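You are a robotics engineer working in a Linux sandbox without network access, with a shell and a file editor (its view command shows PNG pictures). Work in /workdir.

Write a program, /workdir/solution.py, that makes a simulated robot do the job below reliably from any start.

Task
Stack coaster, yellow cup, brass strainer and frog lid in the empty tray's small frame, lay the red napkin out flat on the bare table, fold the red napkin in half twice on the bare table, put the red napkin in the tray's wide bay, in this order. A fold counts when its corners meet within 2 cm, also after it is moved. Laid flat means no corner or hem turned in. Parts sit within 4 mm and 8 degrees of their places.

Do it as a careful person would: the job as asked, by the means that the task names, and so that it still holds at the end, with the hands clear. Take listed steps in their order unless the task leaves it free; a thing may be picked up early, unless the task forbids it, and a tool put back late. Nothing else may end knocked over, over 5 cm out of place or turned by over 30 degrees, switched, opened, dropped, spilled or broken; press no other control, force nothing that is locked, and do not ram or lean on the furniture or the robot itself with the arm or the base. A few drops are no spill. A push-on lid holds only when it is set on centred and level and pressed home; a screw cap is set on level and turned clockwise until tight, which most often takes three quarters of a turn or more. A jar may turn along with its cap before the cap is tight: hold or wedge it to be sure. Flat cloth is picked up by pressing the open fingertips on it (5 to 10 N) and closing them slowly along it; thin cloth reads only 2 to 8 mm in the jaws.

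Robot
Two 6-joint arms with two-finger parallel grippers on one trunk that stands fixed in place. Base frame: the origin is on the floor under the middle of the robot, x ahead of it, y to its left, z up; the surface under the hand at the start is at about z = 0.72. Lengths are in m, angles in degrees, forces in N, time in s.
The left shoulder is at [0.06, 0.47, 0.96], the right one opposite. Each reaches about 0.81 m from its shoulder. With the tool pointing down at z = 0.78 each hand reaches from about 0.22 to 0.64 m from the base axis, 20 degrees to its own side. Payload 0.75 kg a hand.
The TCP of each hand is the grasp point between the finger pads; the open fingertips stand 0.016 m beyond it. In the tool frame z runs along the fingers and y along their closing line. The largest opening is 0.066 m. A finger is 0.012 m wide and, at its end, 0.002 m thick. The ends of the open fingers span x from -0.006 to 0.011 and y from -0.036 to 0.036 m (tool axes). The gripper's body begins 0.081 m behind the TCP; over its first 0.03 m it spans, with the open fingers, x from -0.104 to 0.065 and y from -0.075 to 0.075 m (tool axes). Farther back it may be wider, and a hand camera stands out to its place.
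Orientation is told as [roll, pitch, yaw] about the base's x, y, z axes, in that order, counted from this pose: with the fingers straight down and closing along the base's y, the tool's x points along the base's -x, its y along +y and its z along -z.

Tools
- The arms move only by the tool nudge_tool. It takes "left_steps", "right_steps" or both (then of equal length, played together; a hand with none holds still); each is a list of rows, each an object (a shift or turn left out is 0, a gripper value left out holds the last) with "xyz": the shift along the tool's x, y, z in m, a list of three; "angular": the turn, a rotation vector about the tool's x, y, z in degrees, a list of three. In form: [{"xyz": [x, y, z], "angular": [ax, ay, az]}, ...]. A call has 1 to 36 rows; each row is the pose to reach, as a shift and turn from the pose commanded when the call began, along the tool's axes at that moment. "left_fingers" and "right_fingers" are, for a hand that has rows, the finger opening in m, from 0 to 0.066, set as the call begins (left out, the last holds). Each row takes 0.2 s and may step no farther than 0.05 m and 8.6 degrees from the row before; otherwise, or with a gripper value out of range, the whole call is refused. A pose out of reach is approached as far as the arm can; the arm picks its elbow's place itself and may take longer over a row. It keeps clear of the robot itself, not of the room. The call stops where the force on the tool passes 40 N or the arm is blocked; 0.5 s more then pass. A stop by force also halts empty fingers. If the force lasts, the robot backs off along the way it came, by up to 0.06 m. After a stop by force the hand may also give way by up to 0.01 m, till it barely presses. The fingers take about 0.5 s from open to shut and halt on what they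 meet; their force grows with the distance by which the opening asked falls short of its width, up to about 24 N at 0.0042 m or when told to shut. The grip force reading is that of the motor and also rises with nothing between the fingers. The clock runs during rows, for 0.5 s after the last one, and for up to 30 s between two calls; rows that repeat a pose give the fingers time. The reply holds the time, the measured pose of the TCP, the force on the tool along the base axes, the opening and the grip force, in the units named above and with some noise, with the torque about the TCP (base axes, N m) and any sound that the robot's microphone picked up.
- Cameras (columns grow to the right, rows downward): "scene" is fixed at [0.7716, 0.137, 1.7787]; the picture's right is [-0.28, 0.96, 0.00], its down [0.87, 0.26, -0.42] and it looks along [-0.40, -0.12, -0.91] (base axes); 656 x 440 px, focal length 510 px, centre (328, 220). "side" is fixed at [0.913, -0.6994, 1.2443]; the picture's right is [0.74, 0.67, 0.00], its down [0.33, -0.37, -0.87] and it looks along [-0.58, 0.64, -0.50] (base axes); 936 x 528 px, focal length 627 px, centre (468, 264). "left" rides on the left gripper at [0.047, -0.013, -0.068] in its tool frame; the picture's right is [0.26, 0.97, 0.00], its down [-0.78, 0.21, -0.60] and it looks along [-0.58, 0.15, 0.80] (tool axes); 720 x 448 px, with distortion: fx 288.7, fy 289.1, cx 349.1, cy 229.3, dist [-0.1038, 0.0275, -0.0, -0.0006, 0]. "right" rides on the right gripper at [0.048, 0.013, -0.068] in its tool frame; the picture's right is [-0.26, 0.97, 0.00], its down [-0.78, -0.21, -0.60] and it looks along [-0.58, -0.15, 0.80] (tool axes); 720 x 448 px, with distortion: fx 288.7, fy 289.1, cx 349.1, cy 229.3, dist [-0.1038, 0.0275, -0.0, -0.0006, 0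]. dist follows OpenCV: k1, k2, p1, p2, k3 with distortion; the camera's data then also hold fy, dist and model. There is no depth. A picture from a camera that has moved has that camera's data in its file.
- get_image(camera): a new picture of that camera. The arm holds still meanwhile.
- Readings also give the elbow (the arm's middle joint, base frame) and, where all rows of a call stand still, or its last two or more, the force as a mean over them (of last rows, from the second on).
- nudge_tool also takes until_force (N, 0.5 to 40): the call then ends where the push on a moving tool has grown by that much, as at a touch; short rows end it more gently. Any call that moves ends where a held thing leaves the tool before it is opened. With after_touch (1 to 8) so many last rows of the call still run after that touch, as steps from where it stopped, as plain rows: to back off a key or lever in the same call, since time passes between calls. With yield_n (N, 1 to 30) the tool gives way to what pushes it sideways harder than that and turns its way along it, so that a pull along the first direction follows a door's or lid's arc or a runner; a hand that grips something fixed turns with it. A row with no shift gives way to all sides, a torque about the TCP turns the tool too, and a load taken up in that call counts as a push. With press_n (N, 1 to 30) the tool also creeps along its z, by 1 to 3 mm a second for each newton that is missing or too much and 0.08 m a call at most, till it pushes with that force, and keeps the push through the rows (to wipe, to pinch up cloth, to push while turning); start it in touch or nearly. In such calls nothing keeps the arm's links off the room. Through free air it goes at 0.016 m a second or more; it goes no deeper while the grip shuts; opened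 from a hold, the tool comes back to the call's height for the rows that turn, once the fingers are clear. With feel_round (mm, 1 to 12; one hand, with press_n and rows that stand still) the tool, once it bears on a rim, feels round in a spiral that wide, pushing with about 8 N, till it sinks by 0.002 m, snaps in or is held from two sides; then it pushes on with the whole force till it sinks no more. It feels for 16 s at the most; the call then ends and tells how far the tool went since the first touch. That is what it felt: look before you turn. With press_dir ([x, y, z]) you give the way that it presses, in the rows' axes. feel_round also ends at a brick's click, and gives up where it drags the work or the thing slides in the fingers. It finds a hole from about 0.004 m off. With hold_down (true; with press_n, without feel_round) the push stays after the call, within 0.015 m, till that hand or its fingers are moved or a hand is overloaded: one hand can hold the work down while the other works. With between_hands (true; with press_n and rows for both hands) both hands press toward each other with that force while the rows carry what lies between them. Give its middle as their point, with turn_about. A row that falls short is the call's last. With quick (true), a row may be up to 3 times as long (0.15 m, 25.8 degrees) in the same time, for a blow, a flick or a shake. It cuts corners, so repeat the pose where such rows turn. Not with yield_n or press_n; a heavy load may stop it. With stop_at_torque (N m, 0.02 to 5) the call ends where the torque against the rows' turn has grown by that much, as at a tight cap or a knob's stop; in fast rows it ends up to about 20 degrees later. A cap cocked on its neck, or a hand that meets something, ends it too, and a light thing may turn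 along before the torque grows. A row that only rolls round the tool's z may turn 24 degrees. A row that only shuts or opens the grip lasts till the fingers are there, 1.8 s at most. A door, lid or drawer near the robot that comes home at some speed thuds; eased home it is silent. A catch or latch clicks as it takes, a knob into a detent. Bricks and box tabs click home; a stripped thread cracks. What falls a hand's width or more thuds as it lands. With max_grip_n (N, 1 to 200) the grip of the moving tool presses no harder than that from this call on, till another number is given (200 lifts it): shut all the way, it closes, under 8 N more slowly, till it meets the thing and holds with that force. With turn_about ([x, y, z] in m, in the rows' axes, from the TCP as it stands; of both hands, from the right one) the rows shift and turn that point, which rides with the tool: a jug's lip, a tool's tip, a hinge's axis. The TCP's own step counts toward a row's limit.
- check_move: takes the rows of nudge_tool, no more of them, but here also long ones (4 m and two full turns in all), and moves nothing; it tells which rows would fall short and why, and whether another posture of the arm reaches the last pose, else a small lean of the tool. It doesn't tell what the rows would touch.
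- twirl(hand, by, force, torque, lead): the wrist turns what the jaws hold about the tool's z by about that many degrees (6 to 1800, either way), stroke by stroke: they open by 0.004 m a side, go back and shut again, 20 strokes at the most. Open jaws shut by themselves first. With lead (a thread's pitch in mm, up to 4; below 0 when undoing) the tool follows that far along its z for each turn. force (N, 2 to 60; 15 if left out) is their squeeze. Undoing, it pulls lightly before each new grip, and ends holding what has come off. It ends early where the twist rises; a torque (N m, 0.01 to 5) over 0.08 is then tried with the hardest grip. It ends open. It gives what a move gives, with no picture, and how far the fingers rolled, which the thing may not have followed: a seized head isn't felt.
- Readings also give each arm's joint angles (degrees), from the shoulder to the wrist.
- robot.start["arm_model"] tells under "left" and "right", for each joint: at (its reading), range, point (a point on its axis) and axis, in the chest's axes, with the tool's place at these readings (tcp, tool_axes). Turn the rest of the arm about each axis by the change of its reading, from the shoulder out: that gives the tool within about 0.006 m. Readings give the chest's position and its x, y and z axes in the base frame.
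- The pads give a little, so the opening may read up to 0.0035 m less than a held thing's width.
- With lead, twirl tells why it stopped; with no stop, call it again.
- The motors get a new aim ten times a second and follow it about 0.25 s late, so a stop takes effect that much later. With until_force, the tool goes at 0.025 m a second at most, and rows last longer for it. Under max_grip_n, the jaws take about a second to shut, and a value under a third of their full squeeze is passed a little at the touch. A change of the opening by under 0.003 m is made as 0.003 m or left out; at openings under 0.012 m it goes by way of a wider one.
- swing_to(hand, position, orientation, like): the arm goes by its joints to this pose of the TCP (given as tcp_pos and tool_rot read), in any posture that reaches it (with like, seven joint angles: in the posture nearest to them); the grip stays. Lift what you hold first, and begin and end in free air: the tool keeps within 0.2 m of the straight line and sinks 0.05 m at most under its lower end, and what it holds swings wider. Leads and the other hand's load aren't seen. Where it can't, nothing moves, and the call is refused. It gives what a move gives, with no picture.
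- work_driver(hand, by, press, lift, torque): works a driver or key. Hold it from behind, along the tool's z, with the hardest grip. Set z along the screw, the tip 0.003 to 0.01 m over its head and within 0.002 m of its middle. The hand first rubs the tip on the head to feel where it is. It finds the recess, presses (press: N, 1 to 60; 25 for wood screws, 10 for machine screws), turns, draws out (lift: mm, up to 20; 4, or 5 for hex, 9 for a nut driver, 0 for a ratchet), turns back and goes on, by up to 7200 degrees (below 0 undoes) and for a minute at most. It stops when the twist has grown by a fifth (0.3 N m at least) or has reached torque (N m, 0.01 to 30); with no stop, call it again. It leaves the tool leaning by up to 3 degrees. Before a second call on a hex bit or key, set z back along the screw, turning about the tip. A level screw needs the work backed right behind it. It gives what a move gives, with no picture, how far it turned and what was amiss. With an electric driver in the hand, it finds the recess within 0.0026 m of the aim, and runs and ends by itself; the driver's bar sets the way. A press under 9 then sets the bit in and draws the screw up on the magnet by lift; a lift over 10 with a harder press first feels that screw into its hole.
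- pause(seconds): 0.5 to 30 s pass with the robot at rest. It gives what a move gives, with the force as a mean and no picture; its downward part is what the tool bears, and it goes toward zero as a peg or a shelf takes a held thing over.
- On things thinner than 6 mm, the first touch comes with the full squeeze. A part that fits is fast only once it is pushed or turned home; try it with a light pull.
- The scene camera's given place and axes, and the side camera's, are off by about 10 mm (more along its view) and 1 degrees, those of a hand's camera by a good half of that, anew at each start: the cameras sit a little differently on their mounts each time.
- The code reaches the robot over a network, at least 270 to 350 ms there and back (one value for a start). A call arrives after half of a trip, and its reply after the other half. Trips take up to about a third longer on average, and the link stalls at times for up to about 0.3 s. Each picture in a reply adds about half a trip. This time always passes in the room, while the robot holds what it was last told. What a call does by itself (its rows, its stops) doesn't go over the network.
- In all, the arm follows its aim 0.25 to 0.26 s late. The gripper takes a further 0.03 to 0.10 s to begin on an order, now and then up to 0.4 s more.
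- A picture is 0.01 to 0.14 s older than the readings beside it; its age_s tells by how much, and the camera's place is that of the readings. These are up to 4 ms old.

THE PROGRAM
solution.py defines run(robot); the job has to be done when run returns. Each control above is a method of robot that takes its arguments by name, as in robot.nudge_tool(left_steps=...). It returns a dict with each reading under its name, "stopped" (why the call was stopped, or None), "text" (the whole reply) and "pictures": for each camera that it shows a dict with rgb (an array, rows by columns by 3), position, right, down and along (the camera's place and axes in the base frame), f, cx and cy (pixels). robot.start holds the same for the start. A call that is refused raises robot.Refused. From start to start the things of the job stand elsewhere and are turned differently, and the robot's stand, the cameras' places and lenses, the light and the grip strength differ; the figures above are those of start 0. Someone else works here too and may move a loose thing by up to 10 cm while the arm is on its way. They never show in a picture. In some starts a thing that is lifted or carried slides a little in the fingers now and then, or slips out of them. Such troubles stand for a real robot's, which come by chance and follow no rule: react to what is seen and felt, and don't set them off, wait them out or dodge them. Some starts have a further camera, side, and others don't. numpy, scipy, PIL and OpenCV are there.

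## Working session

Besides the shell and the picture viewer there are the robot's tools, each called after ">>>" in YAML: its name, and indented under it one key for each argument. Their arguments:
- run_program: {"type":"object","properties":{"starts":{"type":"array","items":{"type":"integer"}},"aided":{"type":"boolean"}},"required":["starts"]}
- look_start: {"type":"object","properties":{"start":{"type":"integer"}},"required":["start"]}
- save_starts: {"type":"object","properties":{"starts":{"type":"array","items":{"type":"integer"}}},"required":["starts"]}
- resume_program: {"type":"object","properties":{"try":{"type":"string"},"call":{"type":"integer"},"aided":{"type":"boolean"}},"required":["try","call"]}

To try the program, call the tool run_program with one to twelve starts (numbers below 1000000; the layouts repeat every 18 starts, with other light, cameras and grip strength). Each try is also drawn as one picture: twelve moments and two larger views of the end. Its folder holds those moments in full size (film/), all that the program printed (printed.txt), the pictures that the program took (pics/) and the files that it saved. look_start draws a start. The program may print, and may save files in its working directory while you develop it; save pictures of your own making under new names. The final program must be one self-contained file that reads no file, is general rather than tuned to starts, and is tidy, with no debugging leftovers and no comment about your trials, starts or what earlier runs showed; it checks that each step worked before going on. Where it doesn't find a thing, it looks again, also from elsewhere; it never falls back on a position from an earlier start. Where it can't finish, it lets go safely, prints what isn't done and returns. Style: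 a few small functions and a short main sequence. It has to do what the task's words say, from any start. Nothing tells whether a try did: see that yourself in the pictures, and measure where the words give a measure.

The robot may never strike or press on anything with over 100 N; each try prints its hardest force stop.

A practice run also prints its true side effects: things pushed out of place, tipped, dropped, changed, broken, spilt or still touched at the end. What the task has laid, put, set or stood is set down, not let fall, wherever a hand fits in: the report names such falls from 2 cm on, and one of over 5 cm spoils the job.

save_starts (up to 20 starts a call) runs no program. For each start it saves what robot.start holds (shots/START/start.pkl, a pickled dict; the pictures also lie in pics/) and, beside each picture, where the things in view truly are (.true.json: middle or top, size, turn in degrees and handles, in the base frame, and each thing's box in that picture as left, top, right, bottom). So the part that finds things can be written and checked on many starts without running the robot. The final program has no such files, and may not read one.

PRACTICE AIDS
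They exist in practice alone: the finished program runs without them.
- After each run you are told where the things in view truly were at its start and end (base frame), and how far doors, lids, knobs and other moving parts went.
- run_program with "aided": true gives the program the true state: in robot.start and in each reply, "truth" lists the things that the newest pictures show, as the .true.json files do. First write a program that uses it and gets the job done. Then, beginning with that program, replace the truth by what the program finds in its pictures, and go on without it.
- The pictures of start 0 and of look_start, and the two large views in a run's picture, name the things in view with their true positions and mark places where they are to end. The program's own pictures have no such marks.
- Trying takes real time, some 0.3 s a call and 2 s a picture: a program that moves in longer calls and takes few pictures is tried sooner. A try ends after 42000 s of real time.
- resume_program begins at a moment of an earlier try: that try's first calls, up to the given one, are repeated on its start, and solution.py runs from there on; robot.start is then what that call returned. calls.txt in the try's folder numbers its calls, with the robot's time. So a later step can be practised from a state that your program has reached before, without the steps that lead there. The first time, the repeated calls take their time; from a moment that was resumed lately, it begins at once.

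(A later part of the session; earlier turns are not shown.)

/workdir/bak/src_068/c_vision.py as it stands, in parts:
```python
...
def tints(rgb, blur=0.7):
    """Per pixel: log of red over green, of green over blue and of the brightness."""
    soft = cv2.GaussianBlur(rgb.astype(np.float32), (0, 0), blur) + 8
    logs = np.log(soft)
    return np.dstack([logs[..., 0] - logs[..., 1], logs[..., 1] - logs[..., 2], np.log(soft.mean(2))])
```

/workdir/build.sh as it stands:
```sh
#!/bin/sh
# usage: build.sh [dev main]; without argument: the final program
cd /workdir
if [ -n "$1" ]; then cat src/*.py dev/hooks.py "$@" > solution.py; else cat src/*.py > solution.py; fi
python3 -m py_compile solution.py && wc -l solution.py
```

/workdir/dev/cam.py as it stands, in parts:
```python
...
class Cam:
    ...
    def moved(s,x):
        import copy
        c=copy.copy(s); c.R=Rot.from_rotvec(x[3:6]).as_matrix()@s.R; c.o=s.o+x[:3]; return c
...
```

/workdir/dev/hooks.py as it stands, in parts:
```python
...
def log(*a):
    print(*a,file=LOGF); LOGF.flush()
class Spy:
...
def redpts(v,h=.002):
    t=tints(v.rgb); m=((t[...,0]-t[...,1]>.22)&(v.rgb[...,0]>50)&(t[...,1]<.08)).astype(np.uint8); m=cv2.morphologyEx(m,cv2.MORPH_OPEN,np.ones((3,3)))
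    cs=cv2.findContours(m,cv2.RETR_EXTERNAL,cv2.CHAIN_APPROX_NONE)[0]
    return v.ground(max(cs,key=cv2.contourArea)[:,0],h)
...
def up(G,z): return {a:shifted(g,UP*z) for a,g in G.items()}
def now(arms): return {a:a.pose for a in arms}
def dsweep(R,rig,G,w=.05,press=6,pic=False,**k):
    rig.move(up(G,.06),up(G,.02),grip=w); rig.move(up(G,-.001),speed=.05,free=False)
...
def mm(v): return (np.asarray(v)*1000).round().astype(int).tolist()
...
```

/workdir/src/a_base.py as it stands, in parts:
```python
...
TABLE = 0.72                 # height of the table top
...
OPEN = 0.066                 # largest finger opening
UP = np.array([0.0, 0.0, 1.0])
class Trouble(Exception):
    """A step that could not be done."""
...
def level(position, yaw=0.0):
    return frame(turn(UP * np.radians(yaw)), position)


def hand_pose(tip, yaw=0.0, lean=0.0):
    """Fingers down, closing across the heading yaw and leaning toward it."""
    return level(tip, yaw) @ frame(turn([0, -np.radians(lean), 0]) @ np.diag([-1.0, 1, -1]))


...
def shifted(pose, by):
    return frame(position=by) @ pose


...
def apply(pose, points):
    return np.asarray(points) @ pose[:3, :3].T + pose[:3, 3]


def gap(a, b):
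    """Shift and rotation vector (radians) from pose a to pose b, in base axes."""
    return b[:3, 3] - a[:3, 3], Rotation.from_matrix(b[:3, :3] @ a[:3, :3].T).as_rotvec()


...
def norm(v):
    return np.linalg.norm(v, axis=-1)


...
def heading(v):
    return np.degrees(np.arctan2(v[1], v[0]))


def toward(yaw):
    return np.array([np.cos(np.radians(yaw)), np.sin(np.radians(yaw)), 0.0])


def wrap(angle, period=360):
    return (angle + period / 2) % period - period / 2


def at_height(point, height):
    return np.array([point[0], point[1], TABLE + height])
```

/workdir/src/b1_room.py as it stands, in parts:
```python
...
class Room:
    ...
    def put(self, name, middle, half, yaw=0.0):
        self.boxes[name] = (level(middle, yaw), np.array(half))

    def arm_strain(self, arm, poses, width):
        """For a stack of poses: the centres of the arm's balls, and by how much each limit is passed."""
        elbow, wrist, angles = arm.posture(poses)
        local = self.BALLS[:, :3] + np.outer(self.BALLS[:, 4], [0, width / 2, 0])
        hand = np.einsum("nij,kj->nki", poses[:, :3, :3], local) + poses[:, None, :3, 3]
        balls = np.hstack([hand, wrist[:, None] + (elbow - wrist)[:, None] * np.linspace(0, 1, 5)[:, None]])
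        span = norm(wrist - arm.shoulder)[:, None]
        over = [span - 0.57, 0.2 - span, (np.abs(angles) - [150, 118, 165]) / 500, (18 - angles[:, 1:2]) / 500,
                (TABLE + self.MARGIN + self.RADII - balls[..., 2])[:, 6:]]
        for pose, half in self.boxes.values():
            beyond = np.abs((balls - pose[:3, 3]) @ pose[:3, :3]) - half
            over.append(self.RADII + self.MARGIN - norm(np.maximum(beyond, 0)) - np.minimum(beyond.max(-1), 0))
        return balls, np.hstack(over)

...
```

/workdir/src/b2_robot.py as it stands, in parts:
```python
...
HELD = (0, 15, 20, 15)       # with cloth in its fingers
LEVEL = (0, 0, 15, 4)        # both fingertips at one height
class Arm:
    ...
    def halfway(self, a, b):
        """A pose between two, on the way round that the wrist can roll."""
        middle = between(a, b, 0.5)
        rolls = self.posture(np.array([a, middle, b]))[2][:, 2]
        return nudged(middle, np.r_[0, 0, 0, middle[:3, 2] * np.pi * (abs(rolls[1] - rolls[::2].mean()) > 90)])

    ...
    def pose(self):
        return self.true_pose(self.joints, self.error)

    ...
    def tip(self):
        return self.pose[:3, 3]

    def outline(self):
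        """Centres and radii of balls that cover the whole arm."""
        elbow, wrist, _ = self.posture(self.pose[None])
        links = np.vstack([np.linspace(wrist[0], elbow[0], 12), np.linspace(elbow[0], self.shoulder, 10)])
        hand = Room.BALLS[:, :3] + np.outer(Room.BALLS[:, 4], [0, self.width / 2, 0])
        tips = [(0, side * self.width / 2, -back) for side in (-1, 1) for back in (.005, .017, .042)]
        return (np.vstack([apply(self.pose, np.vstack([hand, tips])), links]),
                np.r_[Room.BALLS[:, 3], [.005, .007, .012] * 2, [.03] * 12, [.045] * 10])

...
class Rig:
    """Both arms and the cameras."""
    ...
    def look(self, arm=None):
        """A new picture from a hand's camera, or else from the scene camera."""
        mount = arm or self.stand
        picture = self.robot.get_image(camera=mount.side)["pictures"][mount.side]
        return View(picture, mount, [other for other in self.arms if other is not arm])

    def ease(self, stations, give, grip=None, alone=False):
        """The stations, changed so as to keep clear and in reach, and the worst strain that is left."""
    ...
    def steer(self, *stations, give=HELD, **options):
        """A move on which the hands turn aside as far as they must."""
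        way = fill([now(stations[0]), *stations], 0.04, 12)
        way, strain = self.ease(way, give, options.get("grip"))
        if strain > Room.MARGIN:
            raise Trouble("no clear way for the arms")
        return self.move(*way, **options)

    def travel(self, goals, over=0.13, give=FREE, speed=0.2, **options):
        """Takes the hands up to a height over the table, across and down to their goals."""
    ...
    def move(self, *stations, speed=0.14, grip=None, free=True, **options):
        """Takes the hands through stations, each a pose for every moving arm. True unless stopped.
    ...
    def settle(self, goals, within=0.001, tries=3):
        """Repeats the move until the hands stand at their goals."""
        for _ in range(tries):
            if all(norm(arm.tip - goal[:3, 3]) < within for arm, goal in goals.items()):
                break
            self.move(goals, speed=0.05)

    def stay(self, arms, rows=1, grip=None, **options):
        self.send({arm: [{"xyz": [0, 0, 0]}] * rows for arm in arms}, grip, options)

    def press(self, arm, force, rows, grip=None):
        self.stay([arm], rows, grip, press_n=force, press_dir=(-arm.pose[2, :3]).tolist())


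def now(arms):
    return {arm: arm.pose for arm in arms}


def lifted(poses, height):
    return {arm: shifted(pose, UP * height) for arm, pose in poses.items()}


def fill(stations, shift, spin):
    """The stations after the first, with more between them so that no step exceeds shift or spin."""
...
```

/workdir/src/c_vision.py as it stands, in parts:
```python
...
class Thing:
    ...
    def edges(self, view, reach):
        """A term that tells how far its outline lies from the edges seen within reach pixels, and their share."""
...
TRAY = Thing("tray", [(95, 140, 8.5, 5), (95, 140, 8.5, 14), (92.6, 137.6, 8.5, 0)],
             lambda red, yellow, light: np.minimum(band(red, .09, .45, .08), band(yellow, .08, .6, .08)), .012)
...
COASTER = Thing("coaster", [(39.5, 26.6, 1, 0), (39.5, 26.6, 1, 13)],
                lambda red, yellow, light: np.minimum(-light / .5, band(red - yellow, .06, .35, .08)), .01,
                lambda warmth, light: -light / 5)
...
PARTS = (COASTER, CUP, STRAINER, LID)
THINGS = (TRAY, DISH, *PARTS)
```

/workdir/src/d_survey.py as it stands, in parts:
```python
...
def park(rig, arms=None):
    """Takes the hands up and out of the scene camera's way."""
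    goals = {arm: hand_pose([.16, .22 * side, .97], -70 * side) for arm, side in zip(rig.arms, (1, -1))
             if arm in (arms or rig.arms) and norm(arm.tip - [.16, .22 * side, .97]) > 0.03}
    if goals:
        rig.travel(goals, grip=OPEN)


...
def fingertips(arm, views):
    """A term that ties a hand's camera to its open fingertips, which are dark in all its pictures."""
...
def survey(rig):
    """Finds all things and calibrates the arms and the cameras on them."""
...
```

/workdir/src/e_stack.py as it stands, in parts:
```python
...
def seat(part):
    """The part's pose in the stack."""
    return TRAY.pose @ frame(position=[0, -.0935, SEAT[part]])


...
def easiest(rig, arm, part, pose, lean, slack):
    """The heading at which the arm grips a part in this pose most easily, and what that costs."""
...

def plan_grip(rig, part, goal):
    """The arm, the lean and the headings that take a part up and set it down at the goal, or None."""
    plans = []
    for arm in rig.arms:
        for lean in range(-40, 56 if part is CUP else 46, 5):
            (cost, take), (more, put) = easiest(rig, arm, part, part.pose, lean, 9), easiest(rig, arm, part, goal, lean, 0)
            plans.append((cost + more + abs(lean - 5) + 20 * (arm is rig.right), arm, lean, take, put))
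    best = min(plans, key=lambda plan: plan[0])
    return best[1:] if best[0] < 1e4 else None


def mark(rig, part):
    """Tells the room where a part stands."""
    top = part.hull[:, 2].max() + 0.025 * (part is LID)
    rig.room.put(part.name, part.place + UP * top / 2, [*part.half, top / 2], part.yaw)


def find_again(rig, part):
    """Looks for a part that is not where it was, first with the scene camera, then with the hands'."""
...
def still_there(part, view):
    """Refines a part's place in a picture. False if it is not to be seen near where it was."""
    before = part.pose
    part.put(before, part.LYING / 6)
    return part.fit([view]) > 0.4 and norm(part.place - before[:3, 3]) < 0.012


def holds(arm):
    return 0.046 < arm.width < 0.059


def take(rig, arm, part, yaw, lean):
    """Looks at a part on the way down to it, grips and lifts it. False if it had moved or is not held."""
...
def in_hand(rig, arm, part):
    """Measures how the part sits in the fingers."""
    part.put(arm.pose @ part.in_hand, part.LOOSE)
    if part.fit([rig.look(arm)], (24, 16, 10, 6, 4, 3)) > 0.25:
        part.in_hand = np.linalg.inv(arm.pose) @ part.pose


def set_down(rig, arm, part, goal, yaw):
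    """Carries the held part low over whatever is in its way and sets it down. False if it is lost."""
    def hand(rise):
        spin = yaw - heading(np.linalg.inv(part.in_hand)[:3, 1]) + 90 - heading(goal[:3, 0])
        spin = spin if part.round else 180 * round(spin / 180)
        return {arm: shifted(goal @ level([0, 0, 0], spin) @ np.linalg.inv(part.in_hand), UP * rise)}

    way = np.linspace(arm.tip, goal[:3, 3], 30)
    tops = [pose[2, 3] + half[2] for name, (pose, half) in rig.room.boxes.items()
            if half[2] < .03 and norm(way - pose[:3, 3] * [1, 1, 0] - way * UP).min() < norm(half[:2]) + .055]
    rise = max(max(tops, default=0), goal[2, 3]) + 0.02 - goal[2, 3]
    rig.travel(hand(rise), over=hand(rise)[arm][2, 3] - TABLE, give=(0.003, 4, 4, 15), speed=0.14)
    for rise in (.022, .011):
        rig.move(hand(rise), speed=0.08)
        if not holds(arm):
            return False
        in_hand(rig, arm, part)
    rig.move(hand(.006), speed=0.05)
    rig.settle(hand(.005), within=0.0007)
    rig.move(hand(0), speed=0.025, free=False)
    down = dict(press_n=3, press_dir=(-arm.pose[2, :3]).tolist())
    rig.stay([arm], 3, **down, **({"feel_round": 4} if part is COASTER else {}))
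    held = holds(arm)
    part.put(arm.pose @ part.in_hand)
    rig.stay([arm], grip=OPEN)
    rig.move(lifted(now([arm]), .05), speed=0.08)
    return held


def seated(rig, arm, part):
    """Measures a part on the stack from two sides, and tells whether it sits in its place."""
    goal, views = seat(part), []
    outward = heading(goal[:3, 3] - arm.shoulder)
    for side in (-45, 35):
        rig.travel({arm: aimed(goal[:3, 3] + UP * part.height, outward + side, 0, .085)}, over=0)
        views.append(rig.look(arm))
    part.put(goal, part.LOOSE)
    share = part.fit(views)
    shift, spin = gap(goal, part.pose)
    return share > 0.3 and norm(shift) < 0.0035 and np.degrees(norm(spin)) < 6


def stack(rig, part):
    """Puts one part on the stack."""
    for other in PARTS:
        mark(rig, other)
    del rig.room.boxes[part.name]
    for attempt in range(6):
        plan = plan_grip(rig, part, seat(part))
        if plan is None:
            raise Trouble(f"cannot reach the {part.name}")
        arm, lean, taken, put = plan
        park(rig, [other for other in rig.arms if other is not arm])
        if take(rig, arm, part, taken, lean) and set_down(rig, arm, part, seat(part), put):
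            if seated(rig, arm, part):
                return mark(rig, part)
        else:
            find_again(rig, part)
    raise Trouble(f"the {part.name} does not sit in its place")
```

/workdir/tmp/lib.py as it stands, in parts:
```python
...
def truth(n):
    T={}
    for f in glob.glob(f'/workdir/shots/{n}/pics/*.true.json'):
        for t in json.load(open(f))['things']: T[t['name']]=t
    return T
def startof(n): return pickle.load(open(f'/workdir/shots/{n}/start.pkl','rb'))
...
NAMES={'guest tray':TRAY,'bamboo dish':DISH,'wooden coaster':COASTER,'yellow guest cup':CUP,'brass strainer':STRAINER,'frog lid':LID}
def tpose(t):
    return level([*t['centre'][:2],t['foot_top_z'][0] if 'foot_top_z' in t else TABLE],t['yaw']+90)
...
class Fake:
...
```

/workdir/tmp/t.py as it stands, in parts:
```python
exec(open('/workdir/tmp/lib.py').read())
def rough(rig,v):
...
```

```bash
cd /workdir && python3 - <<'E'
s=open('/workdir/src/b1_room.py').read()
s=s.replace('''    def arm_strain(''','''    def top_near(self, point, radius):
        """The height of the tallest thing on the table within a radius of a point."""
        return max([TABLE] + [pose[2, 3] + half[2] for pose, half in self.boxes.values() if norm(
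            np.maximum(np.abs((point - pose[:3, 3]) @ pose[:3, :2]) - half[:2], 0)) <= radius])

    def arm_strain(''')
open('/workdir/src/b1_room.py','w').write(s)

s=open('/workdir/src/b2_robot.py').read()
s=s.replace('''        self.stay([arm], rows, grip, press_n=force, press_dir=(-arm.pose[2, :3]).tolist())''','''        self.stay([arm], rows, grip, **arm.pressing(force), **options)''').replace("def press(self, arm, force, rows, grip=None):","def press(self, arm, force, rows, grip=None, **options):")
s=s.replace('''    def outline(self):''','''    def pressing(self, force):
        """The options that make a call press straight down."""
        return {"press_n": force, "press_dir": (-self.pose[2, :3]).tolist()}

    def outline(self):''')
open('/workdir/src/b2_robot.py','w').write(s)

s=open('/workdir/src/e_stack.py').read()
i=s.index('def set_down'); j=s.index('def seated')
s=s[:i]+'''def carry(rig, arm, part, end):
    """Takes the held part low over whatever is in its way, to just above the hand's end pose."""
    way = [now([arm]), *fill([now([arm]), {arm: arm.halfway(arm.pose, end)}, {arm: end}], 0.02, 12)]
    feet = [(station[arm] @ part.in_hand)[:3, 3] for station in way]
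    tops = [min(rig.room.top_near(foot, part.half.max() + .035), TABLE + .085) for foot in feet]
    rig.steer(*[lifted(station, top + .018 - foot[2]) for station, foot, top in zip(way, feet, tops)],
              give=(0.003, 4, 4, 15), speed=0.12)


def set_down(rig, arm, part, goal, yaw):
    """Carries the held part to its goal and sets it down there. False if it is lost on the way."""
    def hand(rise):
        spin = yaw + 90 - heading((goal @ np.linalg.inv(part.in_hand))[:3, 1])
        spin = spin if part.round else 180 * round(spin / 180)
        return {arm: shifted(goal @ level([0, 0, 0], spin) @ np.linalg.inv(part.in_hand), UP * rise)}

    carry(rig, arm, part, hand(0)[arm])
    clear = rig.room.top_near(goal[:3, 3], 0) - goal[2, 3]
    for rise in (.015, .005):
        if not holds(arm):
            return False
        rig.move(hand(clear + rise), speed=0.06)
        in_hand(rig, arm, part)
    rig.settle(hand(clear + .003), within=0.0007)
    rig.move(hand(0), speed=0.03, free=False)
    rig.press(arm, 3, 3, **({"feel_round": 4} if part is COASTER else {}))
    held = holds(arm)
    part.put(arm.pose @ part.in_hand)
    rig.stay([arm], grip=OPEN)
    rig.move(lifted(now([arm]), .05), speed=0.08)
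    return held


def drag(rig, part, goal):
    """Draws a flat part over the table with shut fingertips. False if it had moved."""
    arm, top = rig.left, UP * part.hull[:, 2].max()
    way, strain = rig.ease([{arm: hand_pose(place + top, heading(place - arm.shoulder), 25)}
                            for place in np.linspace(part.place, goal[:3, 3], 5)], HELD, 0)
    if strain > 0.003:
        raise Trouble(f"cannot reach the {part.name}")
    rig.travel(lifted(way[0], .05), grip=OPEN)
    if not still_there(part, rig.look(arm)):
        return False
    rig.move(lifted(way[0], .04), lifted(way[0], .02), lifted(way[0], .003), grip=0, speed=0.04)
    rig.press(arm, 4, 4)
    rig.move(*[lifted(station, arm.tip[2] - way[0][arm][2, 3]) for station in way[1:]], speed=0.04, **arm.pressing(4))
    rig.steer(lifted(now([arm]), .04), speed=0.08)
    return True


def bring_nearer(rig, part):
    """Moves a part that no hand can take to the stack to a free spot from which one can."""
    for distance in (.04, .07, .1, .13, .17, .22):
        for way in (180, -150, 150, -120, 120, -90, 90):
            goal = shifted(part.pose, toward(way) * distance)
            path = np.linspace(goal[:3, 3], (goal if part.round else part.pose)[:3, 3], 8, endpoint=False)[:6]
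            if (max(rig.room.top_near(point, norm(part.half) + .006) for point in path) > TABLE
                    or plan_grip(rig, part, goal, seat(part), 40) is None):
                continue
            if not part.round:
                return drag(rig, part, goal)
            if plan := plan_grip(rig, part, part.pose, goal):
                return shift(rig, part, goal, *plan)
    raise Trouble(f"cannot reach the {part.name}")


def shift(rig, part, goal, arm, lean, taken, put):
    park(rig, [other for other in rig.arms if other is not arm])
    return take(rig, arm, part, taken, lean) and set_down(rig, arm, part, goal, put)


'''+s[j:]
i=s.index('        plan = plan_grip(rig, part, seat(part))'); j=s.index('    raise Trouble(f"the {part.name} does not sit')
s=s[:i]+'''        plan = plan_grip(rig, part, part.pose, seat(part))
        if plan is None:
            bring_nearer(rig, part)
        if plan is None or not shift(rig, part, seat(part), *plan):
            find_again(rig, part)
        elif seated(rig, plan[0], part):
            return mark(rig, part)
'''+s[j:]
s=s.replace("def plan_grip(rig, part, goal):","def plan_grip(rig, part, start, goal, dearest=1e4):").replace("easiest(rig, arm, part, part.pose, lean, 9)","easiest(rig, arm, part, start, lean, 9)").replace("if best[0] < 1e4 else","if best[0] < dearest else")
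s=s.replace("    shift, spin = gap(goal, part.pose)\n    return share > 0.3 and norm(shift) < 0.0035","    miss, spin = gap(goal, part.pose)\n    return share > 0.3 and norm(miss) < 0.0035")
s=s.replace("plan_grip(rig, part, goal, seat(part), 40)","plan_grip(rig, part, goal, seat(part), 60)")
open('/workdir/src/e_stack.py','w').write(s)
E
cat > tmp/t2.py <<'E'
exec(open('/workdir/tmp/lib.py').read())
def drag(rig,part,goal):
    arm, top = rig.left, UP * part.hull[:, 2].max()
    way, strain = rig.ease([{arm: hand_pose(place + top, heading(place - arm.shoulder), 25)} for place in np.linspace(part.place, goal[:3, 3], 5)], HELD, 0, alone=True)
    z=way[0][arm][:3,2]
    print('drag',goal[:2,3]-part.place[:2],round(strain,4),heading(way[0][arm][:3,1])-90,np.degrees(np.arccos(-z[2])),heading(z),plan_grip(rig,part,goal,seat(part))[1:])
for n in (2,6,9,10,15,1,8):
    T=truth(n); S=startof(n); rig=Rig(Fake(S))
    for k,th in NAMES.items(): th.put(tpose(T[k]))
    r=rig.room; r.put("tray", TRAY.place + UP * .008, [*TRAY.half, .008], TRAY.yaw); r.put('crate',at_height(TRAY.place+[.344,.231,0],.155),[.203,.203,.158]); out=[]
    t0=time.time()
    for o in PARTS[1:]: mark(rig,o)
    try: bring_nearer(rig,COASTER)
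    except Trouble as e: print(e)
    print(n,round(time.time()-t0,1))
E
python3 tmp/t2.py | sed 's/np.float64//g'
```

```text
drag [-0.087 -0.05 ] 0.0003 -9.238714442480457 39.33224938653616 -6.26190534633908 (25, (-38.000000000000014), (-180.0))
2 0.7
drag [-0.02  -0.035] 0.0014 -8.647686608424863 36.60100249071548 23.410779886105495 (-20, (-22.999999999999993), (1.4210854715202004e-14))
6 0.2
drag [-0.147 -0.085] 0.0004 -29.7345422230771 48.597540377440886 11.140181910479448 (20, (-82.99999999999997), (1.4210854715202004e-14))
9 1.0
drag [-0.07  0.  ] 0.0002 -28.21776378552623 18.354408914299338 -8.98206302113208 (5, (-22.000000000000007), (-7.105427357601002e-15))
10 0.4
drag [-0.035 -0.061] 0.0004 1.6137430754791353 27.697926936919778 31.529897852857886 (15, (-84.99999999999999), (-3.552713678800501e-15))
15 0.3
cannot reach the coaster
1 0.1
drag [-0.04  0.  ] 0.0002 -20.21243805271058 24.69403393379231 -19.192586702068848 (30, (37.99999999999998), (-1.4210854715202004e-14))
8 0.1
```

```bash
cd /workdir && python3 - <<'E'
s=open('/workdir/dev/hooks.py').read()
s=s.replace("def now(arms): return {a:a.pose for a in arms}\n","")
s=s.replace("t=tints(v.rgb); m=((t[...,0]-t[...,1]>.22)&(v.rgb[...,0]>50)&(t[...,1]<.08))","t=v.tints-v.mount.wood; m=((t[...,0]-t[...,1]>.3)&(v.rgb[...,0]>50)&(t[...,1]<.05))")
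s+='''
TN={v:k for k,v in NAMES.items()}; SPY=[]
def tfoot(th):
    t=SPY[0].T.get(TN[th]); return np.array([*t['centre'][:2],t['foot_top_z'][0]]) if t else np.full(3,np.nan)
def trel(th):
    """true foot relative to the true seat"""
    t=SPY[0].T.get(TN[th]); return mm(tfoot(th)-tfoot(TRAY)-[0,-.0935,SEAT[th]]),t.get('tilt'),round(wrap(t['yaw']+90,180),1) if th is COASTER else ''
def wrapfn(name,after):
    f=globals()[name]
    def g(*a,**k):
        try: r=f(*a,**k)
        except Trouble as e: log('RES',name,'Trouble',e); raise
        try: after(r,*a,**k)
        except Exception: log('RES hookerr',traceback.format_exc()[-300:])
        return r
    globals()[name]=g
def dump(R): pickle.dump(({k:v for k,v in R.start.items() if k!='pictures'},R.pics),open('log.pkl','wb'))
'''
open('/workdir/dev/hooks.py','w').write(s)
E
cat > dev/x8.py <<'E'
def m1(v): return (np.asarray(v)*1000).round(1).tolist()
wrapfn('calibrate',lambda r,rig,v:log('RES cal',round(r,2),[mm(th.place-tfoot(th))[:2] for th in THINGS]))
wrapfn('take',lambda r,rig,arm,p,yaw,lean:log('RES take',p.name,r,arm.side[0],round(yaw),lean,arm.width,SPY[0].n))
wrapfn('still_there',lambda r,p,v:log('RES   there',r,round(p.edges(v,4)[1],2),m1(p.place-tfoot(p)-TRAY.place+tfoot(TRAY))))
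wrapfn('in_hand',lambda r,rig,arm,p:log('RES   inhand',m1(p.error[:3]),np.degrees(p.error[3:]).round(1),'vs true',m1(p.place-tfoot(p)-TRAY.place+tfoot(TRAY))))
wrapfn('set_down',lambda r,rig,arm,p,g,yaw:log('RES set',r,round(yaw),m1(p.place-g[:3,3])))
wrapfn('seated',lambda r,rig,arm,p:log('RES seated',r,m1(p.error[:3]),np.degrees(p.error[3:]).round(1),'TRUE',*trel(p)))
wrapfn('drag',lambda r,rig,p,g:log('RES drag',r,m1(g[:3,3]-p.place)))
wrapfn('find_again',lambda r,rig,p:log('RES again',m1(p.place-tfoot(p)-TRAY.place+tfoot(TRAY))))
def run(robot):
    R=Spy(robot); SPY.append(R); rig=Rig(R)
    try:
        survey(rig)
        for p in PARTS: stack(rig,p)
        park(rig); rig.look(); log('RES final',[trel(p)[:2] for p in PARTS])
        for arm,s in zip(rig.arms,(1,-1)):
            zs=[]
            for x,y,yaw,lean in ((-.04,-.27,-45*s,10),(.14,-.3,-20*s,25),(.0,-.4,45*s,10)):
                g={arm:hand_pose(at_height(TRAY.place+[x,y,0],.004),yaw,lean)}; g,st=rig.ease([g],LEVEL,.04); g=g[0]
                if st>.003: continue
                rig.travel(lifted(g,.02),grip=.04); rig.move(g,speed=.04,free=False); rig.press(arm,3,4); P=arm.pose
                zs.append(round(1000*(apply(P,[[a,b,0] for a in(-.006,.006) for b in(-.02,.02)])[:,2].min()-TABLE),1)); rig.move(lifted(g,.03))
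            log('RES floor',arm.side,zs); park(rig)
    except Trouble as e: log('RES Trouble',e)
    dump(R)
E
./build.sh dev/x8.py
```

```text
1162 solution.py
```

>>> run_program:
  starts: [0,1,2,4,9,12]
  aided: true

```text
start 0: the program ran to its end; ended at 314 s after 142 calls; force stops 0; side effects: none; picture: runs/070_start0/film.png
truly, at the start (base frame, m): wooden coaster middle [0.597, 0.286, 0.728], turned 164.0 degrees; yellow guest cup middle [0.587, 0.156, 0.745], turned 103.0 degrees; brass strainer middle [0.428, 0.124, 0.736], turned 94.0 degrees; frog lid middle [0.366, 0.035, 0.737], turned -45.0 degrees; red napkin middle [0.399, -0.296, 0.738], its own corners [[0.318, -0.228, 0.749], [0.323, -0.365, 0.748], [0.481, -0.365, 0.725], [0.466, -0.215, 0.73]], 31% lying open; bare table top [0.493, 0.04, 0.72], turned -90.0 degrees; tray's wide bay top [0.385, 0.364, 0.726], turned -90.0 degrees; guest tray middle [0.385, 0.32, 0.728], turned -90.0 degrees; bamboo dish middle [0.401, -0.297, 0.731], turned -86.0 degrees; spare wooden slat middle [0.692, 0.385, 0.886], turned -90.0 degrees; white-rimmed tasting cup middle [0.795, 0.153, 0.754], turned -160.0 degrees
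truly, at the end (base frame, m): wooden coaster middle [0.392, 0.223, 0.738], turned -90.0 degrees; yellow guest cup middle [0.587, 0.156, 0.745], turned 103.0 degrees; brass strainer middle [0.428, 0.124, 0.736], turned 94.0 degrees; frog lid middle [0.366, 0.035, 0.737], turned -45.0 degrees; red napkin middle [0.399, -0.296, 0.738], its own corners [[0.318, -0.228, 0.749], [0.323, -0.365, 0.748], [0.481, -0.365, 0.725], [0.466, -0.215, 0.73]], 31% lying open; bare table top [0.493, 0.04, 0.72], turned -90.0 degrees; tray's wide bay top [0.373, 0.355, 0.726], turned -91.0 degrees; guest tray middle [0.373, 0.311, 0.728], turned -91.0 degrees; spare wooden slat middle [0.692, 0.385, 0.886], turned -90.0 degrees; bamboo dish middle [0.401, -0.297, 0.731], turned -86.0 degrees; white tea cup middle [0.702, 0.458, 0.872], turned 145.0 degrees; purple-banded tea cup middle [0.665, 0.535, 0.876], turned 171.0 degrees; white-rimmed tasting cup middle [0.795, 0.153, 0.754], turned -160.0 degrees

start 1: the program ran to its end; ended at 331 s after 155 calls; force stops 0; side effects: none; picture: runs/070_start1/film.png
truly, at the start (base frame, m): wooden coaster middle [0.575, 0.3, 0.728], turned -81.0 degrees; yellow guest cup middle [0.564, 0.192, 0.745], turned -87.0 degrees; brass strainer middle [0.48, 0.098, 0.736], turned -136.0 degrees; frog lid middle [0.374, 0.106, 0.737], turned -177.0 degrees; red napkin middle [0.407, -0.265, 0.738], its own corners [[0.317, -0.209, 0.749], [0.343, -0.345, 0.748], [0.499, -0.321, 0.725], [0.462, -0.175, 0.73]], 31% lying open; bare table top [0.493, 0.04, 0.72], turned -90.0 degrees; tray's wide bay top [0.385, 0.364, 0.726], turned -90.0 degrees; bamboo dish middle [0.41, -0.265, 0.731], turned -77.0 degrees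; guest tray middle [0.385, 0.32, 0.728], turned -90.0 degrees; spare wooden slat middle [0.692, 0.385, 0.886], turned -90.0 degrees; white tea cup middle [0.702, 0.458, 0.872], turned 145.0 degrees
truly, at the end (base frame, m): wooden coaster middle [0.387, 0.211, 0.738], turned -87.0 degrees; yellow guest cup middle [0.564, 0.192, 0.745], turned -87.0 degrees; brass strainer middle [0.48, 0.098, 0.736], turned -136.0 degrees; frog lid middle [0.374, 0.106, 0.737], turned -177.0 degrees; red napkin middle [0.407, -0.265, 0.738], its own corners [[0.317, -0.209, 0.749], [0.343, -0.345, 0.748], [0.499, -0.321, 0.725], [0.462, -0.175, 0.73]], 31% lying open; bare table top [0.493, 0.04, 0.72], turned -90.0 degrees; tray's wide bay top [0.383, 0.357, 0.726], turned -91.0 degrees; guest tray middle [0.382, 0.313, 0.728], turned -91.0 degrees; bamboo dish middle [0.41, -0.265, 0.731], turned -77.0 degrees

start 2: the program ran to its end; ended at 270 s after 126 calls; force stops 0; side effects: none; picture: runs/070_start2/film.png
truly, at the start (base frame, m): wooden coaster middle [0.743, 0.305, 0.728], turned 52.0 degrees; yellow guest cup middle [0.667, 0.168, 0.745], turned 4.0 degrees; brass strainer middle [0.491, 0.064, 0.736], turned -88.0 degrees; frog lid middle [0.484, 0.175, 0.737], turned -159.0 degrees; red napkin middle [0.527, -0.272, 0.738], its own corners [[0.443, -0.208, 0.749], [0.455, -0.345, 0.748], [0.613, -0.337, 0.725], [0.591, -0.188, 0.73]], 31% lying open; bare table top [0.593, 0.09, 0.72], turned -90.0 degrees; tray's wide bay top [0.485, 0.414, 0.726], turned -90.0 degrees; guest tray middle [0.485, 0.37, 0.728], turned -90.0 degrees; spare wooden slat middle [0.791, 0.435, 0.886], turned -90.0 degrees; white tea cup middle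 [0.802, 0.508, 0.872], turned 145.0 degrees; purple-banded tea cup middle [0.765, 0.585, 0.876], turned 171.0 degrees; bamboo dish middle [0.53, -0.273, 0.731], turned -83.0 degrees
truly, at the end (base frame, m): wooden coaster middle [0.48, 0.284, 0.737], turned 72.0 degrees; yellow guest cup middle [0.667, 0.168, 0.745], turned 4.0 degrees; brass strainer middle [0.491, 0.064, 0.736], turned -88.0 degrees; frog lid middle [0.484, 0.175, 0.737], turned -159.0 degrees; red napkin middle [0.527, -0.272, 0.738], its own corners [[0.443, -0.208, 0.749], [0.455, -0.345, 0.748], [0.613, -0.337, 0.725], [0.591, -0.188, 0.73]], 31% lying open; bare table top [0.593, 0.09, 0.72], turned -90.0 degrees; tray's wide bay top [0.51, 0.418, 0.726], turned -107.0 degrees

start 4: the program crashed; ended at 126 s after 61 calls; force stops 2, the hardest at 63 N; side effects: guest coaster is still touched; picture: runs/070_start4/film.png
truly, at the start (base frame, m): wooden coaster middle [0.579, 0.25, 0.728], turned 118.0 degrees; yellow guest cup middle [0.596, 0.135, 0.745], turned -98.0 degrees; brass strainer middle [0.511, 0.093, 0.736], turned 33.0 degrees; frog lid middle [0.367, -0.012, 0.737], turned 26.0 degrees; red napkin middle [0.424, -0.329, 0.738], its own corners [[0.364, -0.242, 0.749], [0.333, -0.376, 0.748], [0.486, -0.417, 0.725], [0.511, -0.268, 0.73]], 31% lying open; bare table top [0.493, 0.04, 0.72], turned -90.0 degrees; tray's wide bay top [0.385, 0.364, 0.726], turned -90.0 degrees; guest tray middle [0.385, 0.32, 0.728], turned -90.0 degrees; bamboo dish middle [0.427, -0.33, 0.731], turned -101.0 degrees; spare wooden slat middle [0.692, 0.385, 0.886], turned -90.0 degrees; white tea cup middle [0.702, 0.458, 0.872], turned 145.0 degrees
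truly, at the end (base frame, m): wooden coaster middle [0.398, 0.227, 0.738], turned 88.0 degrees; yellow guest cup middle [0.596, 0.135, 0.745], turned -98.0 degrees; brass strainer middle [0.511, 0.093, 0.736], turned 33.0 degrees; frog lid middle [0.367, -0.012, 0.737], turned 26.0 degrees; red napkin middle [0.424, -0.329, 0.738], its own corners [[0.364, -0.242, 0.749], [0.333, -0.376, 0.748], [0.486, -0.417, 0.725], [0.511, -0.268, 0.73]], 31% lying open; bare table top [0.493, 0.04, 0.72], turned -90.0 degrees; tray's wide bay top [0.386, 0.362, 0.726], turned -91.0 degrees; guest tray middle [0.385, 0.318, 0.728], turned -91.0 degrees; spare wooden slat middle [0.692, 0.385, 0.886], turned -90.0 degrees; bamboo dish middle [0.427, -0.33, 0.731], turned -101.0 degrees; white tea cup middle [0.702, 0.458, 0.872], turned 145.0 degrees; white-rimmed tasting cup middle [0.795, 0.153, 0.754], turned -160.0 degrees; purple-banded tea cup middle [0.665, 0.535, 0.876], turned 171.0 degrees; two-frog rock figurine middle [0.781, 0.422, 0.823], turned -90.0 degrees
Traceback (most recent call last):
  File "solution.py", line 1151, in run
    for p in PARTS: stack(rig,p)
                    ~~~~~^^^^^^^
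  File "solution.py", line 994, in stack
    find_again(rig, part)
    ~~~~~~~~~~^^^^^^^^^^^
  File "solution.py", line 1131, in g
    try: r=f(*a,**k)
           ~^^^^^^^^
  File "solution.py", line 851, in find_again
    park(rig)
    ~~~~^^^^^
  File "solution.py", line 681, in park
    rig.travel(goals, grip=OPEN)
    ~~~~~~~~~~^^^^^^^^^^^^^^^^^^
  File "solution.py", line 353, in travel
    return self.steer(first, halfway, last, goals, give=give, speed=speed, **options)
           ~~~~~~~~~~^^^^^^^^^^^^^^^^^^^^^^^^^^^^^^^^^^^^^^^^^^^^^^^^^^^^^^^^^^^^^^^^
  File "solution.py", line 344, in steer
    return self.move(*way, **options)
           ~~~~~~~~~^^^^^^^^^^^^^^^^^
  File "solution.py", line 1033, in _spy_move
    pre={a:(a.joints.copy(),a.play.copy()) for a in st[0]}; ok=_move(self,*st,**k)
                                                               ~~~~~^^^^^^^^^^^^^^
  File "solution.py", line 365, in move
    if not self.send({arm: [arm.row(q) for q, _ in plan] for arm, plan in part.items()}, grip, options):
           ~~~~~~~~~^^^^^^^^^^^^^^^^^^^^^^^^^^^^^^^^^^^^^^^^^^^^^^^^^^^^^^^^^^^^^^^^^^^^^^^^^^^^^^^^^^^
  File "solution.py", line 380, in send
    reply = self.robot.nudge_tool(**call)
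  File "solution.py", line 1010, in nudge_tool
    s.n+=1; r=s.r.nudge_tool(**k); s.see(r); s.last=r
              ~~~~~~~~~~~~~~^^^^^
Refused: row 1 steps farther than a row can; nothing moved

start 9: the program crashed; ended at 92 s after 30 calls; force stops 0; side effects: none; picture: runs/070_start9/film.png
truly, at the start (base frame, m): wooden coaster middle [0.688, 0.188, 0.728], turned -2.0 degrees; yellow guest cup middle [0.61, -0.067, 0.745], turned -25.0 degrees; brass strainer middle [0.486, -0.085, 0.736], turned -78.0 degrees; frog lid middle [0.357, -0.051, 0.737], turned 148.0 degrees; red napkin middle [0.455, -0.385, 0.738], its own corners [[0.391, -0.301, 0.749], [0.366, -0.436, 0.748], [0.521, -0.471, 0.725], [0.539, -0.322, 0.73]], 32% lying open; bare table top [0.493, -0.06, 0.72], turned -90.0 degrees; tray's wide bay top [0.385, 0.264, 0.726], turned -90.0 degrees; guest tray middle [0.385, 0.22, 0.728], turned -90.0 degrees; spare wooden slat middle [0.691, 0.285, 0.886], turned -90.0 degrees; bamboo dish middle [0.458, -0.387, 0.731], turned -98.0 degrees; white tea cup middle [0.702, 0.358, 0.872], turned 145.0 degrees; white-rimmed tasting cup middle [0.795, 0.053, 0.754], turned -160.0 degrees; purple-banded tea cup middle [0.665, 0.435, 0.876], turned 171.0 degrees
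truly, at the end (base frame, m): wooden coaster middle [0.688, 0.188, 0.728], turned -2.0 degrees; yellow guest cup middle [0.61, -0.067, 0.745], turned -25.0 degrees; brass strainer middle [0.486, -0.085, 0.736], turned -78.0 degrees; frog lid middle [0.357, -0.051, 0.737], turned 148.0 degrees; red napkin middle [0.455, -0.385, 0.738], its own corners [[0.391, -0.301, 0.749], [0.366, -0.436, 0.748], [0.521, -0.471, 0.725], [0.539, -0.322, 0.73]], 32% lying open; bare table top [0.493, -0.06, 0.72], turned -90.0 degrees; tray's wide bay top [0.385, 0.264, 0.726], turned -90.0 degrees; spare wooden slat middle [0.691, 0.285, 0.886], turned -90.0 degrees; bamboo dish middle [0.458, -0.387, 0.731], turned -98.0 degrees; two-frog rock figurine middle [0.781, 0.322, 0.823], turned -90.0 degrees; white-rimmed tasting cup middle [0.795, 0.053, 0.754], turned -160.0 degrees; white tea cup middle [0.702, 0.358, 0.872], turned 145.0 degrees; wide white-rimmed tea cup middle [0.76, 0.382, 0.838], turned -176.0 degrees; moss-green koi tea cup middle [0.842, 0.336, 0.852], turned 135.0 degrees; purple-banded tea cup middle [0.665, 0.435, 0.876], turned 171.0 degrees; black koi tea cup middle [0.896, 0.346, 0.866], turned 166.0 degrees
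Traceback (most recent call last):
  File "solution.py", line 1151, in run
    for p in PARTS: stack(rig,p)
                    ~~~~~^^^^^^^
  File "solution.py", line 994, in stack
    find_again(rig, part)
    ~~~~~~~~~~^^^^^^^^^^^
  File "solution.py", line 1131, in g
    try: r=f(*a,**k)
           ~^^^^^^^^
  File "solution.py", line 851, in find_again
    park(rig)
    ~~~~^^^^^
  File "solution.py", line 681, in park
    rig.travel(goals, grip=OPEN)
    ~~~~~~~~~~^^^^^^^^^^^^^^^^^^
  File "solution.py", line 353, in travel
    return self.steer(first, halfway, last, goals, give=give, speed=speed, **options)
           ~~~~~~~~~~^^^^^^^^^^^^^^^^^^^^^^^^^^^^^^^^^^^^^^^^^^^^^^^^^^^^^^^^^^^^^^^^
  File "solution.py", line 344, in steer
    return self.move(*way, **options)
           ~~~~~~~~~^^^^^^^^^^^^^^^^^
  File "solution.py", line 1033, in _spy_move
    pre={a:(a.joints.copy(),a.play.copy()) for a in st[0]}; ok=_move(self,*st,**k)
                                                               ~~~~~^^^^^^^^^^^^^^
  File "solution.py", line 365, in move
    if not self.send({arm: [arm.row(q) for q, _ in plan] for arm, plan in part.items()}, grip, options):
           ~~~~~~~~~^^^^^^^^^^^^^^^^^^^^^^^^^^^^^^^^^^^^^^^^^^^^^^^^^^^^^^^^^^^^^^^^^^^^^^^^^^^^^^^^^^^
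  File "solution.py", line 380, in send
    reply = self.robot.nudge_tool(**call)
  File "solution.py", line 1010, in nudge_tool
    s.n+=1; r=s.r.nudge_tool(**k); s.see(r); s.last=r
              ~~~~~~~~~~~~~~^^^^^
Refused: row 1 steps farther than a row can; nothing moved

start 12: the program ran to its end; ended at 390 s after 203 calls; force stops 0; side effects: none; picture: runs/070_start12/film.png
truly, at the start (base frame, m): wooden coaster middle [0.642, 0.348, 0.728], turned 148.0 degrees; yellow guest cup middle [0.649, 0.216, 0.745], turned 34.0 degrees; brass strainer middle [0.412, 0.226, 0.736], turned 47.0 degrees; frog lid middle [0.557, 0.168, 0.737], turned 86.0 degrees; red napkin middle [0.606, -0.19, 0.738], its own corners [[0.508, -0.15, 0.749], [0.556, -0.28, 0.748], [0.706, -0.231, 0.725], [0.646, -0.093, 0.73]], 32% lying open; bare table top [0.593, 0.14, 0.72], turned -90.0 degrees; tray's wide bay top [0.485, 0.464, 0.726], turned -90.0 degrees; guest tray middle [0.485, 0.42, 0.728], turned -90.0 degrees; bamboo dish middle [0.609, -0.19, 0.731], turned -68.0 degrees
truly, at the end (base frame, m): wooden coaster middle [0.488, 0.322, 0.734], turned 90.0 degrees; yellow guest cup middle [0.484, 0.323, 0.767], turned -8.0 degrees; brass strainer middle [0.486, 0.323, 0.786], turned 59.0 degrees; frog lid middle [0.557, 0.168, 0.737], turned 86.0 degrees; red napkin middle [0.606, -0.19, 0.738], its own corners [[0.508, -0.15, 0.749], [0.556, -0.28, 0.748], [0.706, -0.231, 0.725], [0.646, -0.093, 0.73]], 32% lying open; bare table top [0.593, 0.14, 0.72], turned -90.0 degrees; tray's wide bay top [0.488, 0.461, 0.726], turned -90.0 degrees
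truly, parts that move: tea scale tare button slides from 0 (shut) to 2 (open) mm: -0 at the start, -0 to -0 on the way, -0 at the end
```

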